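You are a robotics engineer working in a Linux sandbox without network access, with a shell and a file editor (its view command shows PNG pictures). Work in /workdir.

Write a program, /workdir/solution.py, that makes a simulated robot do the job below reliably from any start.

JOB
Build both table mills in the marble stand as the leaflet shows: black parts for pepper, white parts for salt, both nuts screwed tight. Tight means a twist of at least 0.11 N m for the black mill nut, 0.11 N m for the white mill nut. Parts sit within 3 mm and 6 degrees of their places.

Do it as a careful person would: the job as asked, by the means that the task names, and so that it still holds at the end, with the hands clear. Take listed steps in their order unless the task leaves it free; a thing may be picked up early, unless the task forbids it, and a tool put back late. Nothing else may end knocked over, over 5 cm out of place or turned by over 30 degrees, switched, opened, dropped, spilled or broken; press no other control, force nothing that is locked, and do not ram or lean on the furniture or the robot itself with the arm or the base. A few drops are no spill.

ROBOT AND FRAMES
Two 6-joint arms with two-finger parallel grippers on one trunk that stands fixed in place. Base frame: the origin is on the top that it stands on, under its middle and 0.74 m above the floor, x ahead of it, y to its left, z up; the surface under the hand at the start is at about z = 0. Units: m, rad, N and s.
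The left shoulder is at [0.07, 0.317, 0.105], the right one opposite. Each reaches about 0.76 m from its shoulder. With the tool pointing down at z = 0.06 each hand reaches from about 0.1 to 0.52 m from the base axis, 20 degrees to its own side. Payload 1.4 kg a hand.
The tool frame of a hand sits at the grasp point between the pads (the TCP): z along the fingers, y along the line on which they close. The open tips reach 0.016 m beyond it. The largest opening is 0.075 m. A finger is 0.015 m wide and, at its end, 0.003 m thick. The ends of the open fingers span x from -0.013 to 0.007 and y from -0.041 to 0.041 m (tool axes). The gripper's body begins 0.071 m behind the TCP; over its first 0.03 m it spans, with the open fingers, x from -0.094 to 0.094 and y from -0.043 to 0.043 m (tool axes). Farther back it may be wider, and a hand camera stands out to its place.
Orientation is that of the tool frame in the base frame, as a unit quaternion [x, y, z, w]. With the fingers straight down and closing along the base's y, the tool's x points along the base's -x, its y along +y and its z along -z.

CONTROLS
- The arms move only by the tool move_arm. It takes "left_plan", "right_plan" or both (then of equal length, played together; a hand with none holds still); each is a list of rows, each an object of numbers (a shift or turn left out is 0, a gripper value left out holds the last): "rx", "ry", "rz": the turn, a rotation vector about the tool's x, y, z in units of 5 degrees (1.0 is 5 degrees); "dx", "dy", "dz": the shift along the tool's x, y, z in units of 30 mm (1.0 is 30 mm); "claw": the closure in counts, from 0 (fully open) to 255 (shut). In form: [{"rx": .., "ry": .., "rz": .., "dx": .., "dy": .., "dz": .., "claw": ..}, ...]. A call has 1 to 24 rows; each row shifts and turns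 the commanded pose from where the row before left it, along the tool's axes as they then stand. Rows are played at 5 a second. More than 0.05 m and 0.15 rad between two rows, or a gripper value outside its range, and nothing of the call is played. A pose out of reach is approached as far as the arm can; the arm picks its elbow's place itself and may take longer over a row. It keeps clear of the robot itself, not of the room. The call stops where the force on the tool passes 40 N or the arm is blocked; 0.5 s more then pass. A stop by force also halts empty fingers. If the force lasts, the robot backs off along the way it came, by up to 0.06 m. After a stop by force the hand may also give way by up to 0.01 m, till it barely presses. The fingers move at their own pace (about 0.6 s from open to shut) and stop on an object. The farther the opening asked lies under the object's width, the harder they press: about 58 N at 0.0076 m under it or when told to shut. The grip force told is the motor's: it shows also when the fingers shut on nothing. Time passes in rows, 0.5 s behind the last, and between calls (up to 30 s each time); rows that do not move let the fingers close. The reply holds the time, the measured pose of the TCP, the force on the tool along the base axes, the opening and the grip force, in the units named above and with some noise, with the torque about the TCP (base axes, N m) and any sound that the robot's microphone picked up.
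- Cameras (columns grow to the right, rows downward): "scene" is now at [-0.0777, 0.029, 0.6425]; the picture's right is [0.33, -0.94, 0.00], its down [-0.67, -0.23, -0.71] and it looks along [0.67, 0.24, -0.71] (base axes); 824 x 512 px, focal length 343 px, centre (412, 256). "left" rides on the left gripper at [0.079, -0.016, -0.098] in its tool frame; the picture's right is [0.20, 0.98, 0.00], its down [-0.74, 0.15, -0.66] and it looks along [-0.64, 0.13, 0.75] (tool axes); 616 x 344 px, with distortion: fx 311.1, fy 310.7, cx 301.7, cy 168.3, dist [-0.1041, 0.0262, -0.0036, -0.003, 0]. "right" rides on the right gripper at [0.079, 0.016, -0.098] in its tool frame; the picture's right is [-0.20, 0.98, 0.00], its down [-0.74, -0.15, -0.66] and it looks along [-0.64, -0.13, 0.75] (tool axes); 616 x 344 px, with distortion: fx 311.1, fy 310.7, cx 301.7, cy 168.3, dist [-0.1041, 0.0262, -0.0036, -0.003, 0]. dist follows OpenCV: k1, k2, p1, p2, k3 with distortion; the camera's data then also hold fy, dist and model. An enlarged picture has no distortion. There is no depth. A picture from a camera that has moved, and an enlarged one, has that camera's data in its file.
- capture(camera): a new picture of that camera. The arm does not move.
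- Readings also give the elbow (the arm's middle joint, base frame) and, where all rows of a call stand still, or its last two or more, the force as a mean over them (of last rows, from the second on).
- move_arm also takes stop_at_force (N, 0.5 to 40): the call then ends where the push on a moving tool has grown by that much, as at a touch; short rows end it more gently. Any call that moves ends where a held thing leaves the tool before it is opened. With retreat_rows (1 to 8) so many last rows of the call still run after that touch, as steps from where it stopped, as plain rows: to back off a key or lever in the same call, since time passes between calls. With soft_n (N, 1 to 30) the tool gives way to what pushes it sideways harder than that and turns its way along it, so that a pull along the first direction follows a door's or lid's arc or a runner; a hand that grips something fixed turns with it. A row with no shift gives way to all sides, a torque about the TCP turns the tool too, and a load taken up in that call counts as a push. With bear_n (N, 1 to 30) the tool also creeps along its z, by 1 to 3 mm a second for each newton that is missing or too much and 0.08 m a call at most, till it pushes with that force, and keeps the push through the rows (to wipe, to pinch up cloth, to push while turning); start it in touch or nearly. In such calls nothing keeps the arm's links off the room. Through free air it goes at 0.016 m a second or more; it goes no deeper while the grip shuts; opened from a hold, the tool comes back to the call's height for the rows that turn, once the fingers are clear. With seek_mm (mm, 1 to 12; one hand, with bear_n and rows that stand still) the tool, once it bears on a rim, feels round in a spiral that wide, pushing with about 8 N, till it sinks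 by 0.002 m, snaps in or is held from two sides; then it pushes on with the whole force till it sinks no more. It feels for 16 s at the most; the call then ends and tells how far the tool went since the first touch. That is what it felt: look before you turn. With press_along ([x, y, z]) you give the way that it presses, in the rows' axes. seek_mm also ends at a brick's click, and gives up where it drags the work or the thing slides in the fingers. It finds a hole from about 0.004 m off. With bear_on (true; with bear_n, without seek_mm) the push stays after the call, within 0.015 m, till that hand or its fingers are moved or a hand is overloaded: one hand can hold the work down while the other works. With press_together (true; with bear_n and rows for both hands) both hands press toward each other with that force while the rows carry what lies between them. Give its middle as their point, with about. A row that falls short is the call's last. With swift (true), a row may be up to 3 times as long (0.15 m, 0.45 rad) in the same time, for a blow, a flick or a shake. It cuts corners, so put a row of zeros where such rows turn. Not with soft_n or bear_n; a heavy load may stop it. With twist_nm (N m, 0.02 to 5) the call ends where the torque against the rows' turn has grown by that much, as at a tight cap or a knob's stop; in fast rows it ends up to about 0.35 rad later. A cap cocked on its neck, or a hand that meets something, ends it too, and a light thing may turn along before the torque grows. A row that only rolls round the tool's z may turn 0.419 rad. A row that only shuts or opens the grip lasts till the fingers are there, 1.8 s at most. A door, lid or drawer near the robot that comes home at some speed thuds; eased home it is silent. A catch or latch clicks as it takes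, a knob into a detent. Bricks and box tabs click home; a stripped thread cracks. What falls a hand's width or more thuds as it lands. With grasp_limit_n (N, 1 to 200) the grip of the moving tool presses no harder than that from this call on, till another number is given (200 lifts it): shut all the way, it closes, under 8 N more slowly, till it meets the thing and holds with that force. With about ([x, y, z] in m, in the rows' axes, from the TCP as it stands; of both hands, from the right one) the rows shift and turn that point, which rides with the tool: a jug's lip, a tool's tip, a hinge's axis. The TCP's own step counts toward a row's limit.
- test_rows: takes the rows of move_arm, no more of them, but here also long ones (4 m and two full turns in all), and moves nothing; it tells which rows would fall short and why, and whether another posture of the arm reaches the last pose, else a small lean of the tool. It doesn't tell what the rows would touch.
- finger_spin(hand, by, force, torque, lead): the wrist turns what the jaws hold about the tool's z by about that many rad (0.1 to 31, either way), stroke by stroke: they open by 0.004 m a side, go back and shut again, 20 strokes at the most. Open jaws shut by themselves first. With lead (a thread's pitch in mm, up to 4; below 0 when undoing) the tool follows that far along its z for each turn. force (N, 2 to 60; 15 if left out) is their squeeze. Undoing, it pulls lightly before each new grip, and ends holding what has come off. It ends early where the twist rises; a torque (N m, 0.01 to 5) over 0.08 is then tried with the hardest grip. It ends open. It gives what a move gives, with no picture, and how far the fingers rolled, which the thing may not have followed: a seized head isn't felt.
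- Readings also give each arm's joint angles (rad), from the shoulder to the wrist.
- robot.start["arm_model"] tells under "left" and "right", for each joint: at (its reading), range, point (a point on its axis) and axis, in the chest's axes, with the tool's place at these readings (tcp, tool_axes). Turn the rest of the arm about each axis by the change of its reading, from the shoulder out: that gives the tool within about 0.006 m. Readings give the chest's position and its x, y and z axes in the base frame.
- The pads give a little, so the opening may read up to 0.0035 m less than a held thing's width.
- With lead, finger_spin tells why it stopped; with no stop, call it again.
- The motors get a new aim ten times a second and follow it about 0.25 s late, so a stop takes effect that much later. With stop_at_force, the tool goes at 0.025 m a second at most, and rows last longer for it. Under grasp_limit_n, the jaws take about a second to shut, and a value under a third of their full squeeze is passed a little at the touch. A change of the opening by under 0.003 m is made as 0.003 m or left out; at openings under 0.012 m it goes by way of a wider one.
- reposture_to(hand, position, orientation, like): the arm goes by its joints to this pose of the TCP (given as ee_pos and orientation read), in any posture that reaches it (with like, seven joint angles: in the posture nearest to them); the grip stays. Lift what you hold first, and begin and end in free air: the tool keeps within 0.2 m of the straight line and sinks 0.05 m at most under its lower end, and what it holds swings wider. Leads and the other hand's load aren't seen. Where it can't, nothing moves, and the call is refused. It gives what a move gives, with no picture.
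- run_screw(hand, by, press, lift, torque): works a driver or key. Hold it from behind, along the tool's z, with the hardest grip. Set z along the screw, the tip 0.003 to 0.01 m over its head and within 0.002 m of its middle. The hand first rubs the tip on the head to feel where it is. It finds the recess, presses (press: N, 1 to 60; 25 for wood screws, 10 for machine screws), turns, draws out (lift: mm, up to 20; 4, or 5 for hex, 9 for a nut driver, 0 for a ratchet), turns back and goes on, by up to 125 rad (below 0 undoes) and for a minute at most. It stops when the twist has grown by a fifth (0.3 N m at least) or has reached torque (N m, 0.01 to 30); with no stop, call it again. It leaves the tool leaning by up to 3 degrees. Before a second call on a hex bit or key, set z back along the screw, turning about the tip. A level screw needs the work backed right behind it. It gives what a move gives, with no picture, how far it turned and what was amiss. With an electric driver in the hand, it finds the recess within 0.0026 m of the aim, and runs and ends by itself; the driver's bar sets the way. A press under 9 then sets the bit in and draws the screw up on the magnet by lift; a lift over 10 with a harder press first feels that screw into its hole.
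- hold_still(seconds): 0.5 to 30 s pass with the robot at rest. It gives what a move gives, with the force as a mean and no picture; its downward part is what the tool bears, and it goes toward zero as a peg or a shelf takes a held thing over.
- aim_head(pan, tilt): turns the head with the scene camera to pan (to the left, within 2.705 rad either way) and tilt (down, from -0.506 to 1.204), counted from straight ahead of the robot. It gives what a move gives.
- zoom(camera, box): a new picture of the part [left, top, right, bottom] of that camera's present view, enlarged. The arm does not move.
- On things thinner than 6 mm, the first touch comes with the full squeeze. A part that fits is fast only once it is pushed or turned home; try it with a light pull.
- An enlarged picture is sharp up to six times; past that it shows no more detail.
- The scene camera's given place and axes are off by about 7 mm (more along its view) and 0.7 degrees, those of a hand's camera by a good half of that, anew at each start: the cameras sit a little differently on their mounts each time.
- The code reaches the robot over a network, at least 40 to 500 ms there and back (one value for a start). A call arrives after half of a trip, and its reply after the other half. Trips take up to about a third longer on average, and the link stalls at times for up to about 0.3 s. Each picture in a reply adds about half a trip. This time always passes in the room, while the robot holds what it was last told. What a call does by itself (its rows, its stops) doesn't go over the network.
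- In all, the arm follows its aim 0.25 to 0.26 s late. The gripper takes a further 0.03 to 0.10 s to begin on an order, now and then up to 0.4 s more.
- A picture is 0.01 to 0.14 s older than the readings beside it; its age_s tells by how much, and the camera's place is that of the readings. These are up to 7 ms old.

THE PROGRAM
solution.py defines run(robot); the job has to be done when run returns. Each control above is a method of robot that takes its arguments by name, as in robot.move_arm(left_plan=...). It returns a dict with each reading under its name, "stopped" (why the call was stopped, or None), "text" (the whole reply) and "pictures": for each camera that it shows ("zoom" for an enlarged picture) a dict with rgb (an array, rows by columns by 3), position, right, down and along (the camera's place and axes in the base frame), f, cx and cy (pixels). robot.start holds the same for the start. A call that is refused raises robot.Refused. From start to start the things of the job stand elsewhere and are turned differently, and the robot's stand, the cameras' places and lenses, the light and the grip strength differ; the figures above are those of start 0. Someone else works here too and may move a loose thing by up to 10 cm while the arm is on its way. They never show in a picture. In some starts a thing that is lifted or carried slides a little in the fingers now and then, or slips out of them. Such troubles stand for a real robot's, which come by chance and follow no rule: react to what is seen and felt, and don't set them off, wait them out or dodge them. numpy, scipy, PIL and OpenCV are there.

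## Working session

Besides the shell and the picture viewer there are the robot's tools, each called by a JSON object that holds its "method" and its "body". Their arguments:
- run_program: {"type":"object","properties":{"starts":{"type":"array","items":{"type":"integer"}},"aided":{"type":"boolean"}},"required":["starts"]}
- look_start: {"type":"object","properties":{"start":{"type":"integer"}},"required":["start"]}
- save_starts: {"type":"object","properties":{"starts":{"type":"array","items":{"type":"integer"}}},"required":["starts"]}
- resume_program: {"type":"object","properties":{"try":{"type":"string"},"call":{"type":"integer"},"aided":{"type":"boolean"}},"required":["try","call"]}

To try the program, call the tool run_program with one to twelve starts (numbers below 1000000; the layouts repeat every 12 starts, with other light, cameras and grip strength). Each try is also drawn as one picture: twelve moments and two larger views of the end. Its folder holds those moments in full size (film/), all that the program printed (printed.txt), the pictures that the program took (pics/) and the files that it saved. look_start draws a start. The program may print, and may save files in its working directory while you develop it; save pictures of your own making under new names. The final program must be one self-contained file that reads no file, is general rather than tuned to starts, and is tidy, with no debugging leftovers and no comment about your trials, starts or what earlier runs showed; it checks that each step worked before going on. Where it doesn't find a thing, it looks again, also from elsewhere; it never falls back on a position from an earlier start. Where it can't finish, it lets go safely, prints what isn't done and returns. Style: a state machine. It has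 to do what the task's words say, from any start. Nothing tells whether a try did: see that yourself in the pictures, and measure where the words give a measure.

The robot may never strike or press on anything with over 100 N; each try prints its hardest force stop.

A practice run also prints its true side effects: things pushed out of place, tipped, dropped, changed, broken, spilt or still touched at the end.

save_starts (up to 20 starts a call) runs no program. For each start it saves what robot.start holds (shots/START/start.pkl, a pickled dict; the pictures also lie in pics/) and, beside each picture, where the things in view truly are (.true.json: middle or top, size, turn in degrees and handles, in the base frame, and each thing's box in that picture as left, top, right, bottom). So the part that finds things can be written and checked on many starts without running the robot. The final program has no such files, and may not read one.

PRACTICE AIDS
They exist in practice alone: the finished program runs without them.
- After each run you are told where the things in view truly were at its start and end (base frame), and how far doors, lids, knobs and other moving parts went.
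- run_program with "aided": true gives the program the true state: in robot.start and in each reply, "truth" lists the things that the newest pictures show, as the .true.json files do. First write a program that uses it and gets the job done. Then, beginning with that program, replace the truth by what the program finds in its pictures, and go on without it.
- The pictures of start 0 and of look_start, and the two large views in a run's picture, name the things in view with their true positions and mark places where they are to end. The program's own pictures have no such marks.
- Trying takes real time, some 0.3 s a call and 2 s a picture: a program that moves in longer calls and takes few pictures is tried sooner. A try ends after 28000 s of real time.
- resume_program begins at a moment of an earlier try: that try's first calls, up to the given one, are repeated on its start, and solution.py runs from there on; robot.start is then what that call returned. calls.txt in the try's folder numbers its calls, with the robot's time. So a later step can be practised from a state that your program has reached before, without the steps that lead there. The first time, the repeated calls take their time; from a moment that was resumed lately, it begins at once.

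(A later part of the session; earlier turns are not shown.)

```bash
cd /workdir; cat dev/p1_base.py dev/p2_vision.py
```

```text
"""Builds a pepper mill and a salt mill in their marble stand.

The left hand assembles. The right hand fetches what the left cannot reach and lends its camera
for a view from the side. Lengths are in m and angles in rad, unless a name or a note says mm.
"""
import itertools

import cv2
import numpy as np
from scipy import ndimage
from scipy.sparse.csgraph import shortest_path
from scipy.spatial import ConvexHull
from scipy.spatial.distance import cdist
from scipy.spatial.transform import Rotation

MM = 0.001
UP = np.array([0.0, 0.0, 1.0])


class Trouble(Exception):
    """A step did not work; the state machine decides what is tried next."""


# ---------------------------------------------------------------------------------- geometry

def vec(*values):
    return np.array(values, float)


def norm(v):
    return np.sqrt(np.einsum("...i,...i", v, v))


def unit(v):
    return v / np.maximum(norm(v), 1e-12)[..., None]


def wrap(angle):
    return (angle + np.pi) % (2 * np.pi) - np.pi


def level(angle):
    """The level direction with this bearing."""
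    return vec(np.cos(angle), np.sin(angle), 0.0)


def bearing(v):
    return np.arctan2(v[..., 1], v[..., 0])


def at_height(point, z):
    return vec(point[0], point[1], z)


def rot(rotvec):
    return Rotation.from_rotvec(rotvec).as_matrix()


def rotvec_of(matrix):
    return Rotation.from_matrix(matrix).as_rotvec()


def angle_between(a, b):
    return np.arctan2(norm(np.cross(a, b)), np.sum(a * b, axis=-1))


def turn_onto(a, b):
    """The shortest turn that takes direction a to direction b, as a rotation vector."""
    axis = np.cross(a, b)
    if norm(axis) < 1e-9:
        axis = np.cross(a, vec(0.6, 0.8, 0.0))
    return unit(axis) * angle_between(a, b)


class Pose:
    """A place p and axes R (as columns)."""

    def __init__(self, p, R=None):
        self.p = np.array(p, float)
        self.R = np.eye(3) if R is None else np.array(R, float)

    @staticmethod
    def along(p, axis):
        return Pose(p, rot(turn_onto(UP, axis)))

    @property
    def axis(self):
        return self.R[:, 2]

    def point(self, local):
        return np.asarray(local) @ self.R.T + self.p

    def local(self, points):
        return (np.asarray(points) - self.p) @ self.R

    def on_axis(self, height):
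        return self.p + self.axis * height

    def __mul__(self, other):
        return Pose(self.point(other.p), self.R @ other.R)

    def inverse(self):
        return Pose(-self.p @ self.R, self.R.T)

    def shifted(self, shift):
        return Pose(self.p + shift, self.R)

    def turned(self, rotvec, about):
        R = rot(rotvec)
        return Pose(about + R @ (self.p - about), R @ self.R)


# ---------------------------------------------------------------------------------- pictures

class View:
    """An undistorted picture with its camera."""

    BINS = 8
    CHANNELS = np.float32([[0.33, 0.34, 0.33], [0.7, 0.0, -0.7], [-0.4, 0.8, -0.4]])

    def __init__(self, picture):
        self.rgb = np.asarray(picture["rgb"], np.float32)
        self.size = vec(self.rgb.shape[1], self.rgb.shape[0])
        self.eye = np.array(picture["position"], float)
        self.axes = np.array([picture[k] for k in ("right", "down", "along")], float)
        self.f = float(picture["f"])
        self.centre = vec(picture["cx"], picture["cy"]) - 0.5
        self._cache = {}

    def project(self, points):
        c = (np.asarray(points) - self.eye) @ self.axes.T
        return self.centre + self.f * c[..., :2] / np.maximum(c[..., 2:], 1e-3)

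    def depth(self, points):
        return (np.asarray(points) - self.eye) @ self.axes[2]

    def ray(self, pixels):
        xy = (np.asarray(pixels) - self.centre) / self.f
        return xy @ self.axes[:2] + self.axes[2]

    def on_plane(self, pixels, z=0.0):
        ray = self.ray(pixels)
        return self.eye + ray * (z - self.eye[2]) / np.minimum(ray[..., 2:], -1e-3)

    def holds(self, pixels, border=3):
        return np.all((pixels > border) & (pixels < self.size - 1 - border), axis=-1)

    @staticmethod
    def sample(image, pixels):
        """The image's values at pixels of any array shape."""
        flat = np.asarray(pixels, np.float32).reshape(-1, 2)
        grid = np.zeros((len(flat) // 1024 + 1, 1024, 2), np.float32)
        grid.reshape(-1, 2)[:len(flat)] = flat
        values = cv2.remap(image, grid, None, cv2.INTER_LINEAR, borderMode=cv2.BORDER_REPLICATE)
        return values.reshape((-1,) + image.shape[2:])[:len(flat)].reshape(pixels.shape[:-1] + image.shape[2:])

    def slopes(self, blur):
        """Slopes of brightness and colour along columns and rows, in units of the picture's grain."""
        if ("slopes", blur) not in self._cache:
            smooth = cv2.GaussianBlur(cv2.transform(self.rgb, self.CHANNELS), (0, 0), blur)
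            gx, gy = (cv2.Sobel(smooth, cv2.CV_32F, *order, ksize=1, scale=0.5) for order in ((1, 0), (0, 1)))
            grain = np.percentile(np.abs(gx[::7, ::7]), 40, axis=(0, 1)) * 1.9
            scale = np.diag(1 / np.maximum(grain, 0.3 / blur))
            self._cache["slopes", blur] = cv2.transform(gx, scale), cv2.transform(gy, scale)
        return self._cache["slopes", blur]

    @staticmethod
    def edge_worth(across, along):
        """0 to 1: how surely slopes across and along a line mean an edge on that line."""
        strength = np.maximum(norm(across) - 0.8 * norm(along), 0.0)
        return strength ** 2 / (strength ** 2 + 9.0)

    def edge_maps(self):
        """For each direction of the normal, a half-size map of the edges' worth."""
        if "maps" not in self._cache:
            gx, gy = (g[::2, ::2].copy() for g in self.slopes(1.6))
            angles = np.float32(np.arange(self.BINS) * np.pi / self.BINS)
            worth = [self.edge_worth(gx * c + gy * s, gy * c - gx * s).astype(np.float32)
                     for c, s in zip(np.cos(angles), np.sin(angles))]
            self._cache["maps"] = [cv2.GaussianBlur(w, (0, 0), 0.7) for w in worth]
        return self._cache["maps"]

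    def edge_profiles(self, pixels, normals, offsets, blur):
        """The worth of an edge at each offset along each normal."""
        tangents = normals[:, ::-1] * (-1, 1)
        spots = (pixels[:, None, None] + normals[:, None, None] * offsets[None, :, None, None]
                 + tangents[:, None, None] * vec(-2.5, 0.0, 2.5)[None, None, :, None])
        gx, gy = (self.sample(g, spots).mean(axis=2) for g in self.slopes(blur))
        nx, ny = normals[:, :1, None], normals[:, 1:, None]
        across, along = gx * nx + gy * ny, gy * nx - gx * ny
        return self.edge_worth(across, along), norm(across)


# ---------------------------------------------------------------------------------- shapes

def circle(x, y, z, radius):
    return [(x + radius * np.cos(t), y + radius * np.sin(t), z) for t in np.linspace(0, 2 * np.pi, 41)]


class Turned:
    """A solid of revolution about its z. Its outlines are lists of (radius, height) in mm.

    `walls` give a silhouette, `rims` show as circles; each ends with a weight. `section` is a
    list of polygons of the solid, for what it hides. `drums` (radius, bottom, top) enclose it.
    The band `face` (bottom, top, radius) shows its colour.
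    """

    CELL = 0.25 * MM

    def __init__(self, section, walls, rims, drums=None, face=None, reversible=False):
        self.section, self.walls, self.rims, self.reversible = section, walls, rims, reversible
        self.radius, self.height = np.vstack(section).max(axis=0) * MM
        self.drums = drums or [(self.radius / MM, 0, self.height / MM)]
        self.face = vec(*face) * MM if face else vec(0.3 * self.height, 0.97 * self.height, 0.85 * self.radius)
        self.hulls = np.array([circle(0, 0, z0, r)[::2] + circle(0, 0, z1, r)[::2] for r, z0, z1 in self.drums]) * MM
        self.corners = self.hulls.reshape(-1, 3)
        solid = np.zeros((int(self.height / self.CELL) + 4, int(self.radius / self.CELL) + 4), np.uint8)
        for polygon in section:
            cv2.fillPoly(solid, [np.round(np.array(polygon) * MM / self.CELL + (0, 1)).astype(np.int32)], 1)
        self.solid = cv2.erode(solid, np.ones((5, 5), np.uint8)) > 0

    def topped(self, other, lift):
        """This solid with another one on its axis, `lift` higher."""
        dz = lift / MM
        return Turned(self.section + [[(r, z + dz) for r, z in polygon] for polygon in other.section],
                      self.walls + [(r0, z0 + dz, r1, z1 + dz, w) for r0, z0, r1, z1, w in other.walls],
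                      self.rims + [(r, z + dz, w) for r, z, w in other.rims],
                      self.drums + [(r, z0 + dz, z1 + dz) for r, z0, z1 in other.drums])

    def gap(self, pose, points):
        """How far the points lie outside."""
        local = pose.local(points)
        r, z0, z1 = np.transpose(self.drums) * MM
        out, z = norm(local[..., None, :2]) - r, local[..., 2:]
        over = np.maximum(z0 - z, z - z1)
        return (np.hypot(np.maximum(out, 0), np.maximum(over, 0)) + np.minimum(np.maximum(out, over), 0)).min(axis=-1)

    def hides(self, pose, points, eye):
        """Which of the points this solid hides from the eye."""
        start = pose.local(points)
        ray = unit(pose.local(eye) - start)
        flat = np.maximum(norm(ray[:, :2]), 1e-3)
        nearest = -np.sum(start[:, :2] * ray[:, :2], axis=1) / flat ** 2
        inside = np.sqrt(np.maximum(self.radius ** 2 - norm(start[:, :2] + ray[:, :2] * nearest[:, None]) ** 2, 0)) / flat
        ends = np.sort((vec(0, self.height) - start[:, 2:]) / (ray[:, 2:] + 1e-9), axis=1)
        enters = np.maximum(np.maximum(nearest - inside, ends[:, 0]), 0)
        leaves = np.minimum(np.minimum(nearest + inside, ends[:, 1]), norm(pose.local(eye) - start))
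        steps = np.linspace(enters, np.maximum(leaves, enters), 64, axis=1)
        x, y, z = (start[:, k, None] + ray[:, k, None] * steps for k in range(3))
        column = np.minimum(np.sqrt(x * x + y * y) / self.CELL, self.solid.shape[1] - 1)
        row = np.clip(z / self.CELL + 1.5, 0, self.solid.shape[0] - 1)
        return self.solid[row.astype(int), column.astype(int)].any(axis=1)

    def edges(self, pose, eye, spacing):
        """Points on the edges that the eye sees, with their directions, weights and line numbers."""
        seen_from = pose.local(eye)
        distance, facing = np.hypot(*seen_from[:2]) + 1e-9, bearing(seen_from)
        lines = []
        for number, (r, z, weight) in enumerate(self.rims):
            t = np.linspace(0, 2 * np.pi, max(12, int(2 * np.pi * r * MM / spacing)), endpoint=False)
            c, s = np.cos(t), np.sin(t)
            lines.append((np.c_[r * c, r * s, z + 0 * t] * MM, np.c_[-s, c, 0 * t], weight, number))
        for number, (r0, z0, r1, z1, weight) in enumerate(self.walls, len(self.rims)):
            cosine = (r0 * MM + (r1 - r0) / (z1 - z0) * (seen_from[2] - z0 * MM)) / distance
            if abs(cosine) < 1:
                count = max(2, int(abs(z1 - z0) * MM / spacing))
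                t = (np.arange(count)[:, None] + 0.5) / count
                for side in (-1, 1):
                    out = level(facing + side * np.arccos(cosine))
                    a, b = (out * r0 + UP * z0) * MM, (out * r1 + UP * z1) * MM
                    lines.append((a + (b - a) * t, unit(b - a) + 0 * t, weight, number))
        return visible_edges(self, pose, eye, lines)


def drum(radius, height):
    return Turned([[(0, 0), (radius, 0), (radius, height), (0, height)]], [], [])


def visible_edges(shape, pose, eye, lines):
    points = pose.point(np.vstack([line[0] for line in lines]))
    tangents = np.vstack([line[1] for line in lines]) @ pose.R.T
    weights, numbers = (np.concatenate([np.full(len(line[0]), line[k]) for line in lines]) for k in (2, 3))
    shown = ~shape.hides(pose, points, eye)
    return points[shown], tangents[shown], weights[shown], numbers[shown]


class Block:
    """A convex solid, given by its corners, with `lines` (corners, weight) that show as edges; all in mm."""

    def __init__(self, corners, lines=()):
        self.corners = np.array(corners, float) * MM
        self.hulls = self.corners[None]
        self.lines = [(np.array(line, float) * MM, weight) for line, weight in lines]
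        self.planes = np.unique(ConvexHull(self.corners).equations.round(6), axis=0)
        self.radius, self.height = norm(self.corners[:, :2]).max(), self.corners[:, 2].max()

    @staticmethod
    def slab(length, width, height, lines=()):
        ring = [(x * length / 2, y * width / 2) for x, y in ((-1, -1), (1, -1), (1, 1), (-1, 1), (-1, -1))]
        top, foot = ([(x, y, z) for x, y in ring] for z in (height, 0))
        return Block(top + foot, [(top, 1.0), (foot, 0.3), *lines])

    def gap(self, pose, points):
        """How far the points lie outside, at the least."""
        return (pose.local(points) @ self.planes[:, :3].T + self.planes[:, 3]).max(axis=-1)

    def hides(self, pose, points, eye):
        start = pose.local(points)
        outside = start @ self.planes[:, :3].T + self.planes[:, 3] + 0.2 * MM
        closing = (pose.local(eye) - start) @ self.planes[:, :3].T
        crossing = -outside / np.where(np.abs(closing) < 1e-12, 1e-12, closing)
        enters = np.where(closing < 0, crossing, 0.0).max(axis=1)
        leaves = np.where(closing >= 0, crossing, 1.0).min(axis=1)
        return enters < leaves

    def edges(self, pose, eye, spacing):
        lines = []
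        for number, (corners, weight) in enumerate(self.lines):
            for a, b in zip(corners, corners[1:]):
                count = max(1, int(norm(b - a) / spacing))
                t = (np.arange(count)[:, None] + 0.5) / count
                lines.append((a + (b - a) * t, unit(b - a) + 0 * t, weight, number))
        return visible_edges(self, pose, eye, lines)


class Balls:
    """A solid made of balls."""

    AROUND = unit(np.array([way for way in itertools.product((-1.0, 0.0, 1.0), repeat=3) if any(way)]))

    def __init__(self, centres, radii):
        self.centres, self.radii = centres, radii
        self.hulls = centres[:, None] + radii[:, None, None] * self.AROUND
        self.corners = self.hulls.reshape(-1, 3)

    def gap(self, pose, points):
        return (cdist(pose.local(points), self.centres) - self.radii).min(axis=1)

    def hides(self, pose, points, eye):
        start = pose.local(points)
        ray = pose.local(eye) - start
        toward = self.centres - start[:, None]
        share = np.clip(np.sum(toward * ray[:, None], axis=-1) / np.sum(ray * ray, axis=-1)[:, None], 0, 1)
        return (norm(toward - share[..., None] * ray[:, None]) < self.radii).any(axis=1)


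def fingertips(opening):
    """The outlines of both fingertips as the hand's own camera sees them, in the tool's frame."""
    back = [(6, 2.9, 15.5), (6.6, 3.8, 9.6), (7.2, 4.5, 2.6), (8, 5.1, -5.4), (8, 8.4, -17.4)]
    pad = [(5.4, 0.15, 15), (-4.5, 0.15, 15), (-13.3, 0.15, 4.6), (-26, 0.15, -11.4)]
    lines = [([(x, side * (opening / MM / 2 + y), z) for x, y, z in line], 1.0)
             for side in (-1, 1) for line in (back, pad)]
    return Block([(x, y, z) for x in (-95, 12) for y in (-45, 45) for z in (-85, -60)] + [(-95, 0, -59)], lines)


def finger(side):
    """One finger as two blocks, in the tool's frame but with its pad on y = 0."""
    pieces = ([(-6, 16.5, 3), (6.5, 16.5, 3), (8.5, -18, 9), (-38, -18, 7)],
              [(8.5, -18, 9), (-38, -18, 7), (9, -45, 30), (-95, -50, 20), (9, -70, 30), (-95, -70, 20)])
    return [Block([(x, side * y, z) for x, z, thickness in piece for y in (0, thickness)]) for piece in pieces]


FINGERS = {side: finger(side) for side in (-1, 1)}

# The inner ends of the plates that the arms stand on, in the base frame.
PLATES = Block([(x, y, z) for x in (24, 96) for y in (-300, 300) for z in (0, 2)],
               [([(x, side * y, 2) for x, y in ((24, 265), (24, 205), (29, 200), (91, 200), (96, 205), (96, 250))], 1.0)
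                for side in (-1, 1)]
               + [(circle(x, y, 2, 3)[::5], 1.0) for x in (40, 80) for y in (-250, -210, 210, 250)])
# The stand's wells lie along its x; its labels lie toward -y.
WELLS = [vec(x, 0.008, 0.012) for x in (-0.055, 0.055)]
LABELS = [vec(x, -0.037, 0.026) for x in (-0.055, 0.055)]
STAND = Block.slab(210, 100, 26, [(circle(x, 8, 26, 29.3), 1.5) for x in (-55, 55)])
PEGS = [vec(x, 0.0, 0.009) for x in (-0.081, -0.027, 0.027, 0.081)]
BOARD = Block.slab(210, 44, 9)
PEG = Block.slab(5, 5, 11)
SHAPES = {
    "jar": Turned(
        [[(0, 0), (25, 0), (28, 4), (25.7, 88), (25.5, 90), (20.8, 90), (20.8, 100), (19.8, 102), (17.7, 102),
          (17.5, 96), (3, 96), (3, 146.5), (1.8, 148), (0, 148)]],
        [(27.6, 6, 25.4, 84, 0.3), (20.8, 91, 20.7, 100, 1), (3, 97, 3, 139, 1), (2.9, 140, 2.9, 146.3, 2)],
        [(25.5, 90, 1), (25.6, 87.8, 0.4), (19.8, 102, 0.7), (17.7, 102, 0.7), (20.8, 90, 0.3), (17.5, 96, 0.3),
         (27, 1, 0.3), (1.9, 148, 1)],
        [(28, 0, 90), (21, 90, 102), (3, 102, 148)], (90, 102, 19.5)),
    "spring": Turned(
        [[(5.0, 0), (6.5, 0), (6.5, 16), (5.0, 16)]],
        [(6.25, 0, 6.25, 16, 1)],
        [(6.2, 0.6, 1), (6.25, 15.6, 1), (4.8, 15.8, 0.7), (4.8, 0.2, 0.7)], reversible=True),
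    "ring": Turned(
        [[(13, 0), (16.3, 0), (17, 23), (16.3, 24), (13, 24)]],
        [(16.75, 1, 16.9, 23, 1)],
        [(16.6, 0.4, 1), (16.9, 23.4, 1), (13, 24, 1), (13, 0, 1)], reversible=True),
    "cone": Turned(
        [[(3.6, 0), (8, 0), (11.5, 10), (11.5, 19), (9, 20), (3.6, 20)]],
        [(8.4, 0.5, 11.5, 10, 1), (11.5, 10, 11.5, 18.5, 1)],
        [(8.1, 0, 1), (11.5, 10, 0.3), (11.4, 19, 0.7), (3.55, 20, 1.5), (3.55, 0, 1.5)]),
    "crown": Turned(
        [[(22, 0), (25.7, 0), (27, 48), (25.6, 50), (3.7, 50), (3.7, 44), (22, 44)]],
        [(25.7, 1, 27, 47, 1)],
        [(25.5, 0.3, 0.5), (25.7, 50, 1), (26.9, 48, 0.3), (3.7, 50, 3), (22, 0, 0.5)], face=(46, 50, 18)),
    "nut": Turned(
        [[(0, 12), (3.2, 12), (3.2, 0), (12.3, 0), (13, 1), (13, 14.5), (11, 17), (0, 17)]],
        [(13.05, 1, 13.05, 14.5, 1)],
        [(12.6, 0.4, 1), (13.05, 14.5, 0.3), (11.05, 17, 1), (3.2, 0, 1.5)]),
}
SEATS = {"jar": 0.0, "spring": 0.096, "ring": 0.096, "cone": 0.112, "crown": 0.090, "nut": 0.140}


# ---------------------------------------------------------------------------------- fitting

class Fit:
    """Lays a shape's edges onto those of a picture, starting from a guessed pose.

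    `spread` (m) and `tilt` (rad) tell how far off the guess may be; `depth` does so along the line
    of sight. `screens` are (shape, pose) pairs that may stand in front; they keep their place
    beside the shape. `span` limits the edges that count to these heights of the shape. It tilts
    about its middle, or about the height `pivot`.
    """

    def __init__(self, view, shape, guess, spread, tilt=0.05, depth=None, screens=(), span=None, pivot=None):
        self.view, self.shape, self.guess, self.span = view, shape, guess, span
        outline = guess.point(shape.corners[::3] * (1.05, 1.05, 1.0))
        self.screens = [(solid, place) for solid, place in screens if solid.hides(place, outline, view.eye).any()]
        middle = np.mean(span) if span else max(shape.height, 0) / 2
        self.pivot_height = middle if pivot is None else pivot
        self.pivot = guess.on_axis(self.pivot_height)
        self.spread, self.pose, self.score, self.share, self.lines, self.whole_weight = spread, guess, 0.0, 0.0, {}, 1.0
        sight = unit(guess.on_axis(middle) - view.eye)
        self.scale = view.f / max(view.depth(guess.on_axis(middle)), 0.02)
        self.spacing = np.clip(shape.radius * self.scale / 14, 2, 6) / self.scale
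        self.deeper = sight * (depth or spread)
        self.prior = np.zeros((6, 6))
        self.prior[:3, :3] = ((np.eye(3) - np.outer(sight, sight)) / spread ** 2
                              + np.outer(sight, sight) / (depth or spread) ** 2)
        self.prior[3:, 3:] = np.eye(3) / np.square(tilt)

    def edges(self, pose):
        points, tangents, weights, numbers = self.shape.edges(pose, self.view.eye, self.spacing)
        keep = np.ones(len(points), bool)
        if self.span:
            heights = pose.local(points)[:, 2]
            keep &= (heights >= self.span[0]) & (heights <= self.span[1])
        self.whole_weight = weights[keep].sum()
        shift = pose.on_axis(self.pivot_height) - self.pivot
        for shape, place in self.screens:
            keep &= ~shape.hides(place.shifted(shift), points, self.view.eye)
        return points[keep], tangents[keep], weights[keep], numbers[keep]

    def in_picture(self, points, tangents):
        pixels = self.view.project(points)
        run = unit(self.view.project(points + tangents * 1e-4) - pixels)
        return pixels, run[:, ::-1] * (1, -1)

    def starts(self, guess, count):
        """The likeliest shifts of a guess across the line of sight."""
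        points, tangents, weights, _ = self.edges(guess)
        reach = int(np.clip(2.5 * self.spread * self.scale / 2, 2, 130))
        pixels, normals = self.in_picture(points, tangents)
        bins = np.round(bearing(normals) / np.pi * View.BINS).astype(int) % View.BINS
        maps = [np.pad(m, 2 * reach + 1, constant_values=0.12) for m in self.view.edge_maps()]
        total = np.zeros((2 * reach + 1,) * 2, np.float32)
        near = self.view.holds(pixels, -2 * reach + 2)
        for (x, y), k, weight in zip(np.round(pixels[near] / 2).astype(int) + reach + 1, bins[near], weights[near]):
            total += np.float32(weight) * maps[k][y:y + 2 * reach + 1, x:x + 2 * reach + 1]
        steps = np.arange(-reach, reach + 1) * 2 / self.scale
        total = total / max(weights[near].sum(), 1e-6) - 0.006 * (steps[:, None] ** 2 + steps ** 2) / self.spread ** 2
        rows, columns = np.nonzero(total == ndimage.maximum_filter(total, 5))
        best = np.argsort(-total[rows, columns])[:count]
        return [guess.shifted(steps[columns[i]] * self.view.axes[0] + steps[rows[i]] * self.view.axes[1]) for i in best]

    def error(self, pose):
        return np.r_[pose.on_axis(self.pivot_height) - self.pivot, rotvec_of(pose.R @ self.guess.R.T)]

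    def refine(self, pose, slacks=(5, 4, 3, 2.2, 1.6, 1.2, 1.0, 1.0)):
        """Draws the edges, round by round, to the picture's edges within a shrinking slack (px)."""
        for round_number, slack in enumerate(slacks):
            if round_number % 3 == 0:
                points, tangents, weights, _ = self.edges(pose)
                local, runs = pose.local(points), tangents @ pose.R
            points = pose.point(local)
            pixels, normals = self.in_picture(points, runs @ pose.R.T)
            offsets = np.linspace(-2.5, 2.5, 21) * slack
            worth, strength = self.view.edge_profiles(pixels, normals, offsets, 1.6 if slack > 2 else 1.1)
            crest = (strength / (ndimage.maximum_filter1d(strength, int(8 / slack) * 2 + 1, axis=1) + 1e-6)) ** 6
            belief = worth * crest * np.exp(-0.5 * (offsets / slack) ** 2)
            mass = belief.sum(axis=1) + 1e-9
            misses = belief @ offsets / mass
            trust = belief.max(axis=1)
            trust = weights * self.view.holds(pixels) * trust / (trust + 0.15) / (6 * (slack ** 2 + 0.5))
            pivot = pose.on_axis(self.pivot_height)
            pull = (self.view.f * normals @ self.view.axes[:2]
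                    - np.sum(normals * (pixels - self.view.centre), axis=1)[:, None] * self.view.axes[2])
            pull /= self.view.depth(points)[:, None]
            J = np.c_[pull, np.cross(points - pivot, pull)]
            step = np.linalg.solve(J.T @ (J * trust[:, None]) + self.prior,
                                   1.3 * J.T @ (trust * misses) - self.prior @ self.error(pose))
            pose = pose.turned(step[3:], pivot).shifted(step[:3])
        return pose

    def rate(self, pose):
        """The share of the edges that the picture bears out, the share in view, and the former by line."""
        points, tangents, weights, numbers = self.edges(pose)
        pixels, normals = self.in_picture(points, tangents)
        shown = self.view.holds(pixels)
        if shown.sum() < 8:
            return 0.0, 0.0, {}
        worth, strength = self.view.edge_profiles(pixels, normals, np.arange(-4.0, 5.0), 1.1)
        worth = worth[:, 3:6].max(axis=1) * (strength[:, 3:6].max(axis=1) / (strength.max(axis=1) + 1e-6)) ** 2
        lines = {n: worth[shown & (numbers == n)].mean() for n in np.unique(numbers[shown])}
        return np.average(worth[shown], weights=weights[shown]), weights[shown].sum() / self.whole_weight, lines

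    @property
    def evidence(self):
        """The score, raised for a shape that explains much: for choosing among shapes."""
        return self.score + 0.06 * np.log(self.score * self.share * self.whole_weight * self.spacing / 0.1 + 1e-3)

    def skin(self):
        """Points of the shape's upper part that the picture shows."""
        low, high, radius = self.shape.face
        points = self.pose.point([p for z in np.linspace(low, high, 5) for p in circle(0, 0, z, radius)[::2]])
        for shape, place in self.screens:
            points = points[~shape.hides(place, points, self.view.eye)]
        return points if len(points) else self.pose.p[None]

    def paleness(self):
        """How bright the shape is in blue, against what lies around it."""
        around = self.pose.on_axis(self.shape.height / 4) + circle(0, 0, 0, self.shape.radius + 0.025)
        own, other = (self.view.sample(self.view.rgb, self.view.project(points))[:, 2] for points in (self.skin(), around))
        return np.percentile(own, 70) / (np.percentile(other, 60) + 1)

    def run(self, tries=3):
        """Searches and refines; with no tries, only refines the guess."""
        points = self.edges(self.guess)[0]
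        if len(points) < 8:
            return self
        growth = np.ptp(self.view.project(points + self.deeper) - self.view.project(points), axis=0).max()
        guesses = [self.guess.shifted(k * self.deeper) for k in ((0, -1.3, 1.3) if growth > 8 else (0,))]
        best = -np.inf
        for start in [start for guess in guesses for start in self.starts(guess, tries)] or [self.guess]:
            pose = self.refine(start)
            score, share, lines = self.rate(pose)
            error = self.error(pose)
            merit = score * share ** 0.3 - 0.004 * error @ self.prior @ error
            if merit > best:
                best, self.pose, self.score, self.share, self.lines = merit, pose, score, share, lines
        return self
```

```bash
cd /workdir; cat dev/p3_arm.py dev/p4_world.py
```

```text
# ---------------------------------------------------------------------------------- the robot

TIPS = vec(-0.002, 0.0, 0.016)      # the point between the fingertips, in the tool's frame
WIDEST = 0.075


def pointing(yaw, lean):
    """Tool axes that point down and lean by `lean` toward the bearing `yaw`; takes arrays too."""
    yaw, lean = np.broadcast_arrays(yaw, lean)
    turns = Rotation.from_euler("yz", np.c_[-lean.ravel(), yaw.ravel()]).as_matrix()
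    return (turns * vec(-1, 1, -1)).reshape(yaw.shape + (3, 3))


def tips_at(point, R):
    return Pose(point - R @ TIPS, R)


class Chain:
    """An arm's kinematics, for arrays of postures: azimuth, shoulder, elbow, pitch, yaw and roll."""

    UPPER, FORE, FORE_BEND, WRIST = 0.264, 0.2522, 0.2402, 0.074
    TOOL = vec(0.044, 0.0, 0.1663)
    LOW = vec(-2.5, -1.536, 0.25, -1.536, -1.536, -2.06)
    HIGH = vec(2.5, 2.06, 3.054, 1.536, 1.536, 2.06)

    def __init__(self, side):
        self.side, self.base = side, vec(0.06, 0.3 * side, 0.0)

    def links(self, q):
        """The tool's place and axes, the joints' places and the direction of the yaw joint."""
        q = np.moveaxis(np.asarray(q), -1, 0)[..., None]
        ahead = np.cos(q[0]) * vec(1, 0, 0) + np.sin(q[0]) * vec(0, 1, 0)

        def tilted(angle):
            return ahead * np.sin(angle) + UP * np.cos(angle)

        shoulder = self.base + 0.02 * ahead + 0.105 * UP
        elbow = shoulder + self.UPPER * tilted(q[1])
        knuckle = elbow + self.FORE * tilted(q[1] + q[2] - self.FORE_BEND)
        link, pin = tilted(q[1] + q[2] + q[3]), tilted(q[1] + q[2] + q[3] - np.pi / 2)
        wrist = knuckle + self.WRIST * link
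        z = link * np.cos(q[4]) + np.cross(UP, ahead) * np.sin(q[4])
        x = -pin * np.cos(q[5]) - np.cross(z, pin) * np.sin(q[5])
        R = np.stack([x, np.cross(z, x), z], axis=-1)
        return wrist + R @ self.TOOL, R, (shoulder, elbow, knuckle, wrist), pin

    def solve(self, p, R):
        """The postures for these tool poses, and how far (rad) each lies inside the arm's limits."""
        wrist = p - R @ self.TOOL - self.base
        azimuth, out = bearing(wrist), norm(wrist[..., :2])
        ahead = unit(wrist * vec(1, 1, 0))
        x, z = R[..., 0], R[..., 2]
        tilt = np.arctan2(np.sum(z * ahead, axis=-1), z[..., 2]) % (2 * np.pi)
        yaw = np.arcsin(np.clip(np.sum(z * np.cross(UP, ahead), axis=-1), -1, 1))
        pin = UP * np.sin(tilt)[..., None] - ahead * np.cos(tilt)[..., None]
        roll = np.arctan2(-np.sum(x * np.cross(z, pin), axis=-1), -np.sum(x * pin, axis=-1))
        u, v = out - 0.02 - self.WRIST * np.sin(tilt), wrist[..., 2] - 0.105 - self.WRIST * np.cos(tilt)
        bend = np.arccos(np.clip((u * u + v * v - self.UPPER ** 2 - self.FORE ** 2) / (2 * self.UPPER * self.FORE), -1, 1))
        shoulder = np.arctan2(u, v) - np.arctan2(self.FORE * np.sin(bend), self.UPPER + self.FORE * np.cos(bend))
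        elbow = bend + self.FORE_BEND
        q = np.stack([azimuth, shoulder, elbow, tilt - shoulder - elbow, yaw, roll], axis=-1)
        return q, np.minimum(np.minimum(q - self.LOW, self.HIGH - q).min(axis=-1), 4 * (out - 0.05))

    def hand_balls(self, opening):
        """Balls (x, y, z, radius) in the tool's frame that fill the hand; the first 16 are the fingers' ends."""
        finger = [(0, 2, 12, 5), (2, 4, 1, 7), (-12, 3, 0, 8), (0, 7, -15, 10), (-18, 6, -15, 10), (-33, 4, -17, 8),
                  (-4, 13, -35, 15), (-28, 11, -35, 14), (-52, 8, -38, 12), (-4, 15, -55, 17), (-30, 14, -55, 17),
                  (-56, 10, -55, 16), (-81, 6, -57, 14)]
        balls = [(x, side * (opening / MM / 2 + y), z, r) for x, y, z, r in finger for side in (-1, 1)]
        balls += [(x, y, -72, 18) for x in (-80, -55, -30, -4) for y in (-30, 0, 30)]
        balls += [(-44, 0, z, 31) for z in (-100, -130, -160)]
        balls += [(28, 0, -90, 15), (55, -8 * self.side, -95, 15), (86, -18 * self.side, -106, 22)]
        return np.array(balls) * MM

    def balls(self, q, carried):
        """Centres and radii of balls that fill the arm: those `carried` in the tool's frame, then the links'."""
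        p, R, (shoulder, elbow, knuckle, wrist), pin = self.links(q)
        links = [(wrist + 0.04 * pin, 0.037), (wrist + 0.072 * pin, 0.037), (knuckle, 0.048), (elbow, 0.055)]
        links += [(elbow + (knuckle - elbow) * t, 0.048) for t in (0.25, 0.5, 0.75)]
        links += [(shoulder + (elbow - shoulder) * t, 0.042) for t in (0.75, 0.5, 0.25)] + [(shoulder, 0.055)]
        centres = np.concatenate([p[..., None, :] + carried[:, :3] @ np.swapaxes(R, -1, -2),
                                  np.stack([centre for centre, _ in links], axis=-2)], axis=-2)
        return centres, np.r_[carried[:, 3], [radius for _, radius in links]]


class Link:
    """The calls to the robot, and its latest readings."""

    def __init__(self, robot):
        self.robot, self.readings = robot, dict(robot.start)

    def call(self, control, **arguments):
        try:
            reply = getattr(self.robot, control)(**arguments)
        except self.robot.Refused as refusal:
            raise Trouble(f"{control} was refused: {refusal}") from None
        self.readings.update(reply)
        return reply


class Camera:
    """Takes enlarged pictures of chosen spots."""

    def __init__(self, link, name):
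        self.link, self.name = link, name
        self.whole = View(link.call("capture", camera=name)["pictures"][name])

    def enlarge(self, pixel, times):
        half = self.whole.size / (2 * np.clip(times, 1.0, 6.0))
        middle = np.clip(pixel, half, self.whole.size - half)
        box = [float(v) for v in (*(middle - half), *(middle + half))]
        return View(self.link.call("zoom", camera=self.name, box=box)["pictures"]["zoom"])

    def nominal(self, points):
        return points

    def look(self, points, border):
        """A picture that holds these points and `border` (m) around them."""
        points = self.nominal(np.atleast_2d(points))
        pixels = self.whole.project(points)
        pad = border * self.whole.f / max(self.whole.depth(points).min(), 0.03)
        low, high = pixels.min(axis=0) - pad, pixels.max(axis=0) + pad
        return self.enlarge((low + high) / 2, (self.whole.size / (high - low)).min())


class HeadCamera(Camera):
    """Looks down on the whole table; the plates under the arms show how far off its given place is."""

    def __init__(self, link):
        link.call("aim_head", pan=0.15, tilt=1.0)
        super().__init__(link, "scene")
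        self.error = Pose(np.zeros(3))
        view = self.look(PLATES.corners, 0.03)
        fit = Fit(view, PLATES, self.error, 0.014, (0.03, 0.012, 0.025), 0.018, pivot=view.eye[2]).run(6)
        if fit.score > 0.5:
            self.error = fit.pose

    def nominal(self, points):
        return self.error.point(points)

    def enlarge(self, pixel, times):
        view = super().enlarge(pixel, times)
        view.eye, view.axes = self.error.local(view.eye), view.axes @ self.error.R
        return view


class HandCamera(Camera):
    """Its pictures are placed by the arm's readings and by `shift`, its measured offset on the mount."""

    def __init__(self, arm):
        super().__init__(arm.link, arm.name)
        self.arm, self.first_pose, self.shift, self.trust = arm, arm.pose, np.zeros(3), 0.6
        self.place = arm.pose.local(self.whole.eye)
        self.sight = unit(self.whole.axes[2] - 0.2 * self.whole.axes[1]) @ arm.pose.R

    def nominal(self, points):
        return self.first_pose.point(self.arm.pose.local(points) - self.shift)

    def enlarge(self, pixel, times):
        view = super().enlarge(pixel, times)
        view.eye = view.eye + self.arm.pose.R @ self.shift
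        return view

    def true_up(self):
        """Measures the camera's offset by where it sees its own fingertips; the clearest measurement holds."""
        pose = self.arm.pose
        fit = Fit(self.look(pose.point(vec(0, 0, -0.005)), 0.045), fingertips(self.arm.opening), pose, 0.005, 0.005).run(2)
        if fit.score > self.trust:
            self.trust, self.shift = fit.score, self.shift - pose.local(fit.pose.p)


class Arm:
    """Moves one arm through poses that are given as the readings give them."""

    STEP, TURN = 0.035, 0.13

    def __init__(self, link, name, side):
        self.link, self.name, self.chain = link, name, Chain(side)
        self.camera = HandCamera(self)
        self.load = None        # the Thing in the fingers
        self.grip = None        # its pose in the tool's frame

    def reading(self, what):
        return np.array(self.link.readings[f"{self.name}_{what}"], float)

    @property
    def pose(self):
        return Pose(self.reading("ee_pos"), Rotation.from_quat(self.reading("orientation")).as_matrix())

    @property
    def opening(self):
        return float(self.reading("gripper_width"))

    @property
    def posture(self):
        return self.chain.solve(self.pose.p, self.pose.R)[0]

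    def body(self, shrink=1.0):
        """The arm as it stands, as a (shape, pose) pair."""
        centres, radii = self.chain.balls(self.posture, self.chain.hand_balls(self.opening))
        return Balls(centres, radii * shrink), Pose(np.zeros(3))

    def fingers(self):
        """The fingers as they stand, as (shape, pose) pairs."""
        pose = self.pose
        return [(block, pose * Pose((0, side * self.opening / 2, 0))) for side in (-1, 1) for block in FINGERS[side]]

    @staticmethod
    def rows(poses):
        rows = []
        for a, b in zip(poses, poses[1:]):
            step = np.r_[a.local(b.p) / 0.03, rotvec_of(a.R.T @ b.R) / np.radians(5)]
            rows.append(dict(zip(("dx", "dy", "dz", "rx", "ry", "rz"), map(float, step))))
        return rows

    @staticmethod
    def claw_row(opening):
        return {"claw": float(np.clip(255 * (1 - opening / WIDEST), 0, 255))}

    def play(self, rows, **options):
        """Plays rows. Tells whether a stop that was asked for ended them; any other stop is a Trouble."""
        options = {name: value for name, value in options.items() if value is not None}
        for first in range(0, len(rows), 24):
            stopped = self.link.call("move_arm", **{f"{self.name}_plan": rows[first:first + 24]}, **options)["stopped"]
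            if stopped and "asked" not in stopped:
                raise Trouble(f"the {self.name} arm {stopped.split(';')[0]}")
            if stopped:
                return True
        return False

    def line(self, start, goal, step, turn):
        swing = rotvec_of(goal.R @ start.R.T)
        count = int(max(norm(goal.p - start.p) / step, norm(swing) / turn)) + 1
        return [Pose(start.p + (goal.p - start.p) * t, rot(swing * t) @ start.R) for t in np.linspace(0, 1, count + 1)]

    def slide(self, goal, step=0.015, **options):
        """Moves in a straight line; tells whether a touch stopped it."""
        return self.play(self.rows(self.line(self.pose, goal, step, 0.1)), **options)

    def settle(self, goal, tolerance=1.0 * MM):
        """Moves in a straight line, and again for what the soft joints left over."""
        for _ in range(3):
            self.slide(goal)
            if norm(self.pose.p - goal.p) < tolerance:
                break
        if norm(self.pose.p - goal.p) > 0.008:
            raise Trouble(f"the {self.name} arm fell short of its goal")

    def sweep(self, postures):
        """Moves evenly from posture to posture, slowly at the ends."""
        poses = [Pose(*self.chain.links(postures[0])[:2])]
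        for a, b in zip(postures, postures[1:]):
            p, R = self.chain.links(np.linspace(a, b, 200))[:2]
            turns = Rotation.from_matrix(R[1:] @ np.swapaxes(R[:-1], 1, 2)).magnitude()
            effort = np.r_[0, np.cumsum(np.maximum(norm(np.diff(p, axis=0)) / self.STEP, turns / self.TURN))]
            marks = np.linspace(0, effort[-1], int(effort[-1]) + 2)
            marks = np.sort(np.r_[marks[1:], 0.3 * marks[1], marks[-1] - 0.3 * marks[1]])
            for t in np.interp(marks, effort, np.linspace(0, 1, 200)):
                poses.append(Pose(*self.chain.links(a + (b - a) * t)[:2]))
        self.play(self.rows(poses))

    def open(self, opening):
        if abs(opening - self.opening) > 0.003:
            self.play([self.claw_row(opening)])

    def take(self, thing, pose, force):
        """Shuts the fingers on a part that was seen at this pose; they draw it to their middle."""
        grip = self.pose.inverse() * pose
        held = grip.on_axis(np.clip(grip.local(TIPS)[2], 0, thing.shape.height))
        grip = grip.turned(turn_onto(grip.axis, grip.axis * vec(1, 0, 1)), held).shifted(vec(0, -held[1], 0))
        self.play([self.claw_row(0.0)], grasp_limit_n=force)
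        self.load, self.grip = thing, grip
        self.check_load()

    def review_grip(self):
        """Looks how the part lies in the fingers now."""
        shape, guess = self.load.shape, self.pose * self.grip
        view = self.camera.look(guess.point(shape.corners), 0.008)
        near, wide = (Fit(view, shape, guess, spread, tilt, screens=self.fingers()) for spread, tilt in ((0.002, 0.04), (0.007, 0.2)))
        fit = wide if near.run().score < 0.6 and wide.run().score > near.score + 0.1 else near
        if fit.score > 0.42:
            self.grip = self.pose.inverse() * fit.pose

    def holding(self):
        return self.load is not None and -0.0085 < self.opening - 2 * self.load.shape.radius < 0.003

    def check_load(self):
        if self.load and not self.holding():
            raise Trouble(f"the {self.name} hand has no hold of the {self.load}")

    def let_go(self):
        self.open(self.load.opening)
        self.load = None

# ---------------------------------------------------------------------------------- the world

ORIGIN = Pose(np.zeros(3))
COLOURS = ("black", "white")
STEPS = ("jar", "spring", "ring", "cone", "crown", "nut")       # the leaflet's order
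STEEL = ("spring", "crown")                                     # these fit either mill


class Thing:
    """A part of a mill; its pose has its origin in the middle of the part's underside."""

    def __init__(self, kind, colour, pose, score=1.0):
        self.kind, self.colour, self.pose, self.score = kind, "steel" if kind in STEEL else colour, pose, score
        self.shape, self.tries = SHAPES[kind], 0
        self.opening = min(2 * self.shape.radius + 0.02, WIDEST)

    def __str__(self):
        return f"{self.colour} {self.kind}"

    @property
    def middle(self):
        return self.pose.on_axis(self.shape.height / 2)

    @property
    def upright(self):
        return self.pose.axis[2] > 0.7

    @property
    def lying(self):
        return abs(self.pose.axis[2]) <= 0.7

    @property
    def rest_height(self):
        """How high its middle is over what it rests on."""
        return self.shape.radius if self.lying else self.shape.height / 2

    def hidden(self, screens, eye):
        points = self.pose.point(self.shape.corners[::4])
        return np.any([shape.hides(pose, points, eye) for shape, pose in screens if pose is not self.pose], axis=0).mean() > 0.3

    def among(self, things):
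        return any(self.kind == other.kind and norm(self.middle - other.middle) < 0.02 + self.shape.radius for other in things)


class Mill:
    """One mill as far as it is built."""

    def __init__(self, colour):
        self.colour, self.well, self.tight = colour, None, False
        self.parts, self.shapes = [], []        # with each part, the shape of all up to it

    def __str__(self):
        return "pepper mill" if self.colour == "black" else "salt mill"

    @property
    def shape(self):
        return self.shapes[-1]

    def add(self, kind):
        self.shapes.append(self.shape.topped(SHAPES[kind], SEATS[kind]) if self.parts else SHAPES[kind])
        self.parts.append(kind)

    def needs(self):
        """The (kind, colour) of the parts that are still to come, in their order."""
        return [(kind, "steel" if kind in STEEL else self.colour) for kind in STEPS[len(self.parts):]]


class World:
    """What is known of the table, as (shape, pose) pairs and Things."""

    BODY = [(Block.slab(72, 200, 12), Pose((0.06, y, 0))) for y in (-0.3, 0.3)] + [
        (drum(42, 140), Pose((0.065, y, 0))) for y in (-0.3, 0.3)] + [(drum(54, 30), Pose((0.01, 0, 0)))]
    MAST = (drum(38, 700), ORIGIN)

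    def __init__(self):
        self.room, self.clutter, self.loose = [], [], []
        self.stand = self.board = None
        self.mills = [Mill(colour) for colour in COLOURS]

    def furniture(self, without=()):
        solids = self.BODY + self.room + [(STAND, self.stand)] * bool(self.stand and STAND not in without)
        return solids + [(mill.shape, Pose(mill.well)) for mill in self.mills if mill.parts and mill not in without]

    def pegs(self):
        return [(PEG, self.board * Pose(peg)) for peg in PEGS] if self.board else []

    def solids(self, without=()):
        solids = self.furniture(without) + self.clutter + self.pegs() + [self.MAST]
        solids += [(BOARD, self.board)] * bool(self.board and BOARD not in without)
        return solids + [(thing.shape, thing.pose) for thing in self.loose if thing not in without]

    def replace(self, old, new):
        """Notes a part that a hand has seen or put down, as resting squarely on what is under it."""
        axis = unit(new.pose.axis * (vec(1, 1, 0) if new.lying else UP))
        axis = axis * (-1 if new.shape.reversible and axis[2] < 0 else 1)
        middle = at_height(new.middle, self.floor(new.middle) + new.rest_height)
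        new.pose = Pose.along(middle - axis * new.shape.height / 2, axis)
        new.tries = old.tries + 0.3 if old else 0
        self.loose = [thing for thing in self.loose if thing is not old] + [new]

    def floor(self, point):
        """The height of what a part would stand on here."""
        slabs = [(shape, pose) for shape, pose in ((STAND, self.stand), (BOARD, self.board)) if pose]
        return max((shape.height for shape, pose in slabs if shape.gap(pose, at_height(point, 0.004)) < 0), default=0.0)

    @staticmethod
    def within_reach(points):
        return (np.hypot(points[..., 0] - 0.06, np.abs(points[..., 1]) - 0.3) < 0.68) & (points[..., 0] > -0.03)

    def wanted(self):
        """The (kind, colour) of each part that is not built in yet."""
        return [part for mill in self.mills for part in mill.needs()]


def less(wanted, things):
    """What remains of a list of (kind, colour) when these things are taken from it."""
    rest = list(wanted)
    for thing in things:
        if (thing.kind, thing.colour) in rest:
            rest.remove((thing.kind, thing.colour))
    return rest


def clearance(solids, centres, radii, most=0.04):
    """The least gap between any of the balls and any solid, up to `most`; balls lie along the last axis."""
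    points = centres.reshape(-1, 3)
    radii = np.broadcast_to(radii, centres.shape[:-1]).ravel()
    gaps = np.full(len(points), most)
    for shape, pose in solids:
        corners = pose.point(shape.corners)
        low, high = corners.min(axis=0) - most, corners.max(axis=0) + most
        near = np.arange(len(points))
        for k in (2, 1, 0):
            near = near[(points[near, k] + radii[near] > low[k]) & (points[near, k] - radii[near] < high[k])]
        if len(near):
            gaps[near] = np.minimum(gaps[near], shape.gap(pose, points[near]) - radii[near])
    return gaps.reshape(centres.shape[:-1]).min(axis=-1)
```

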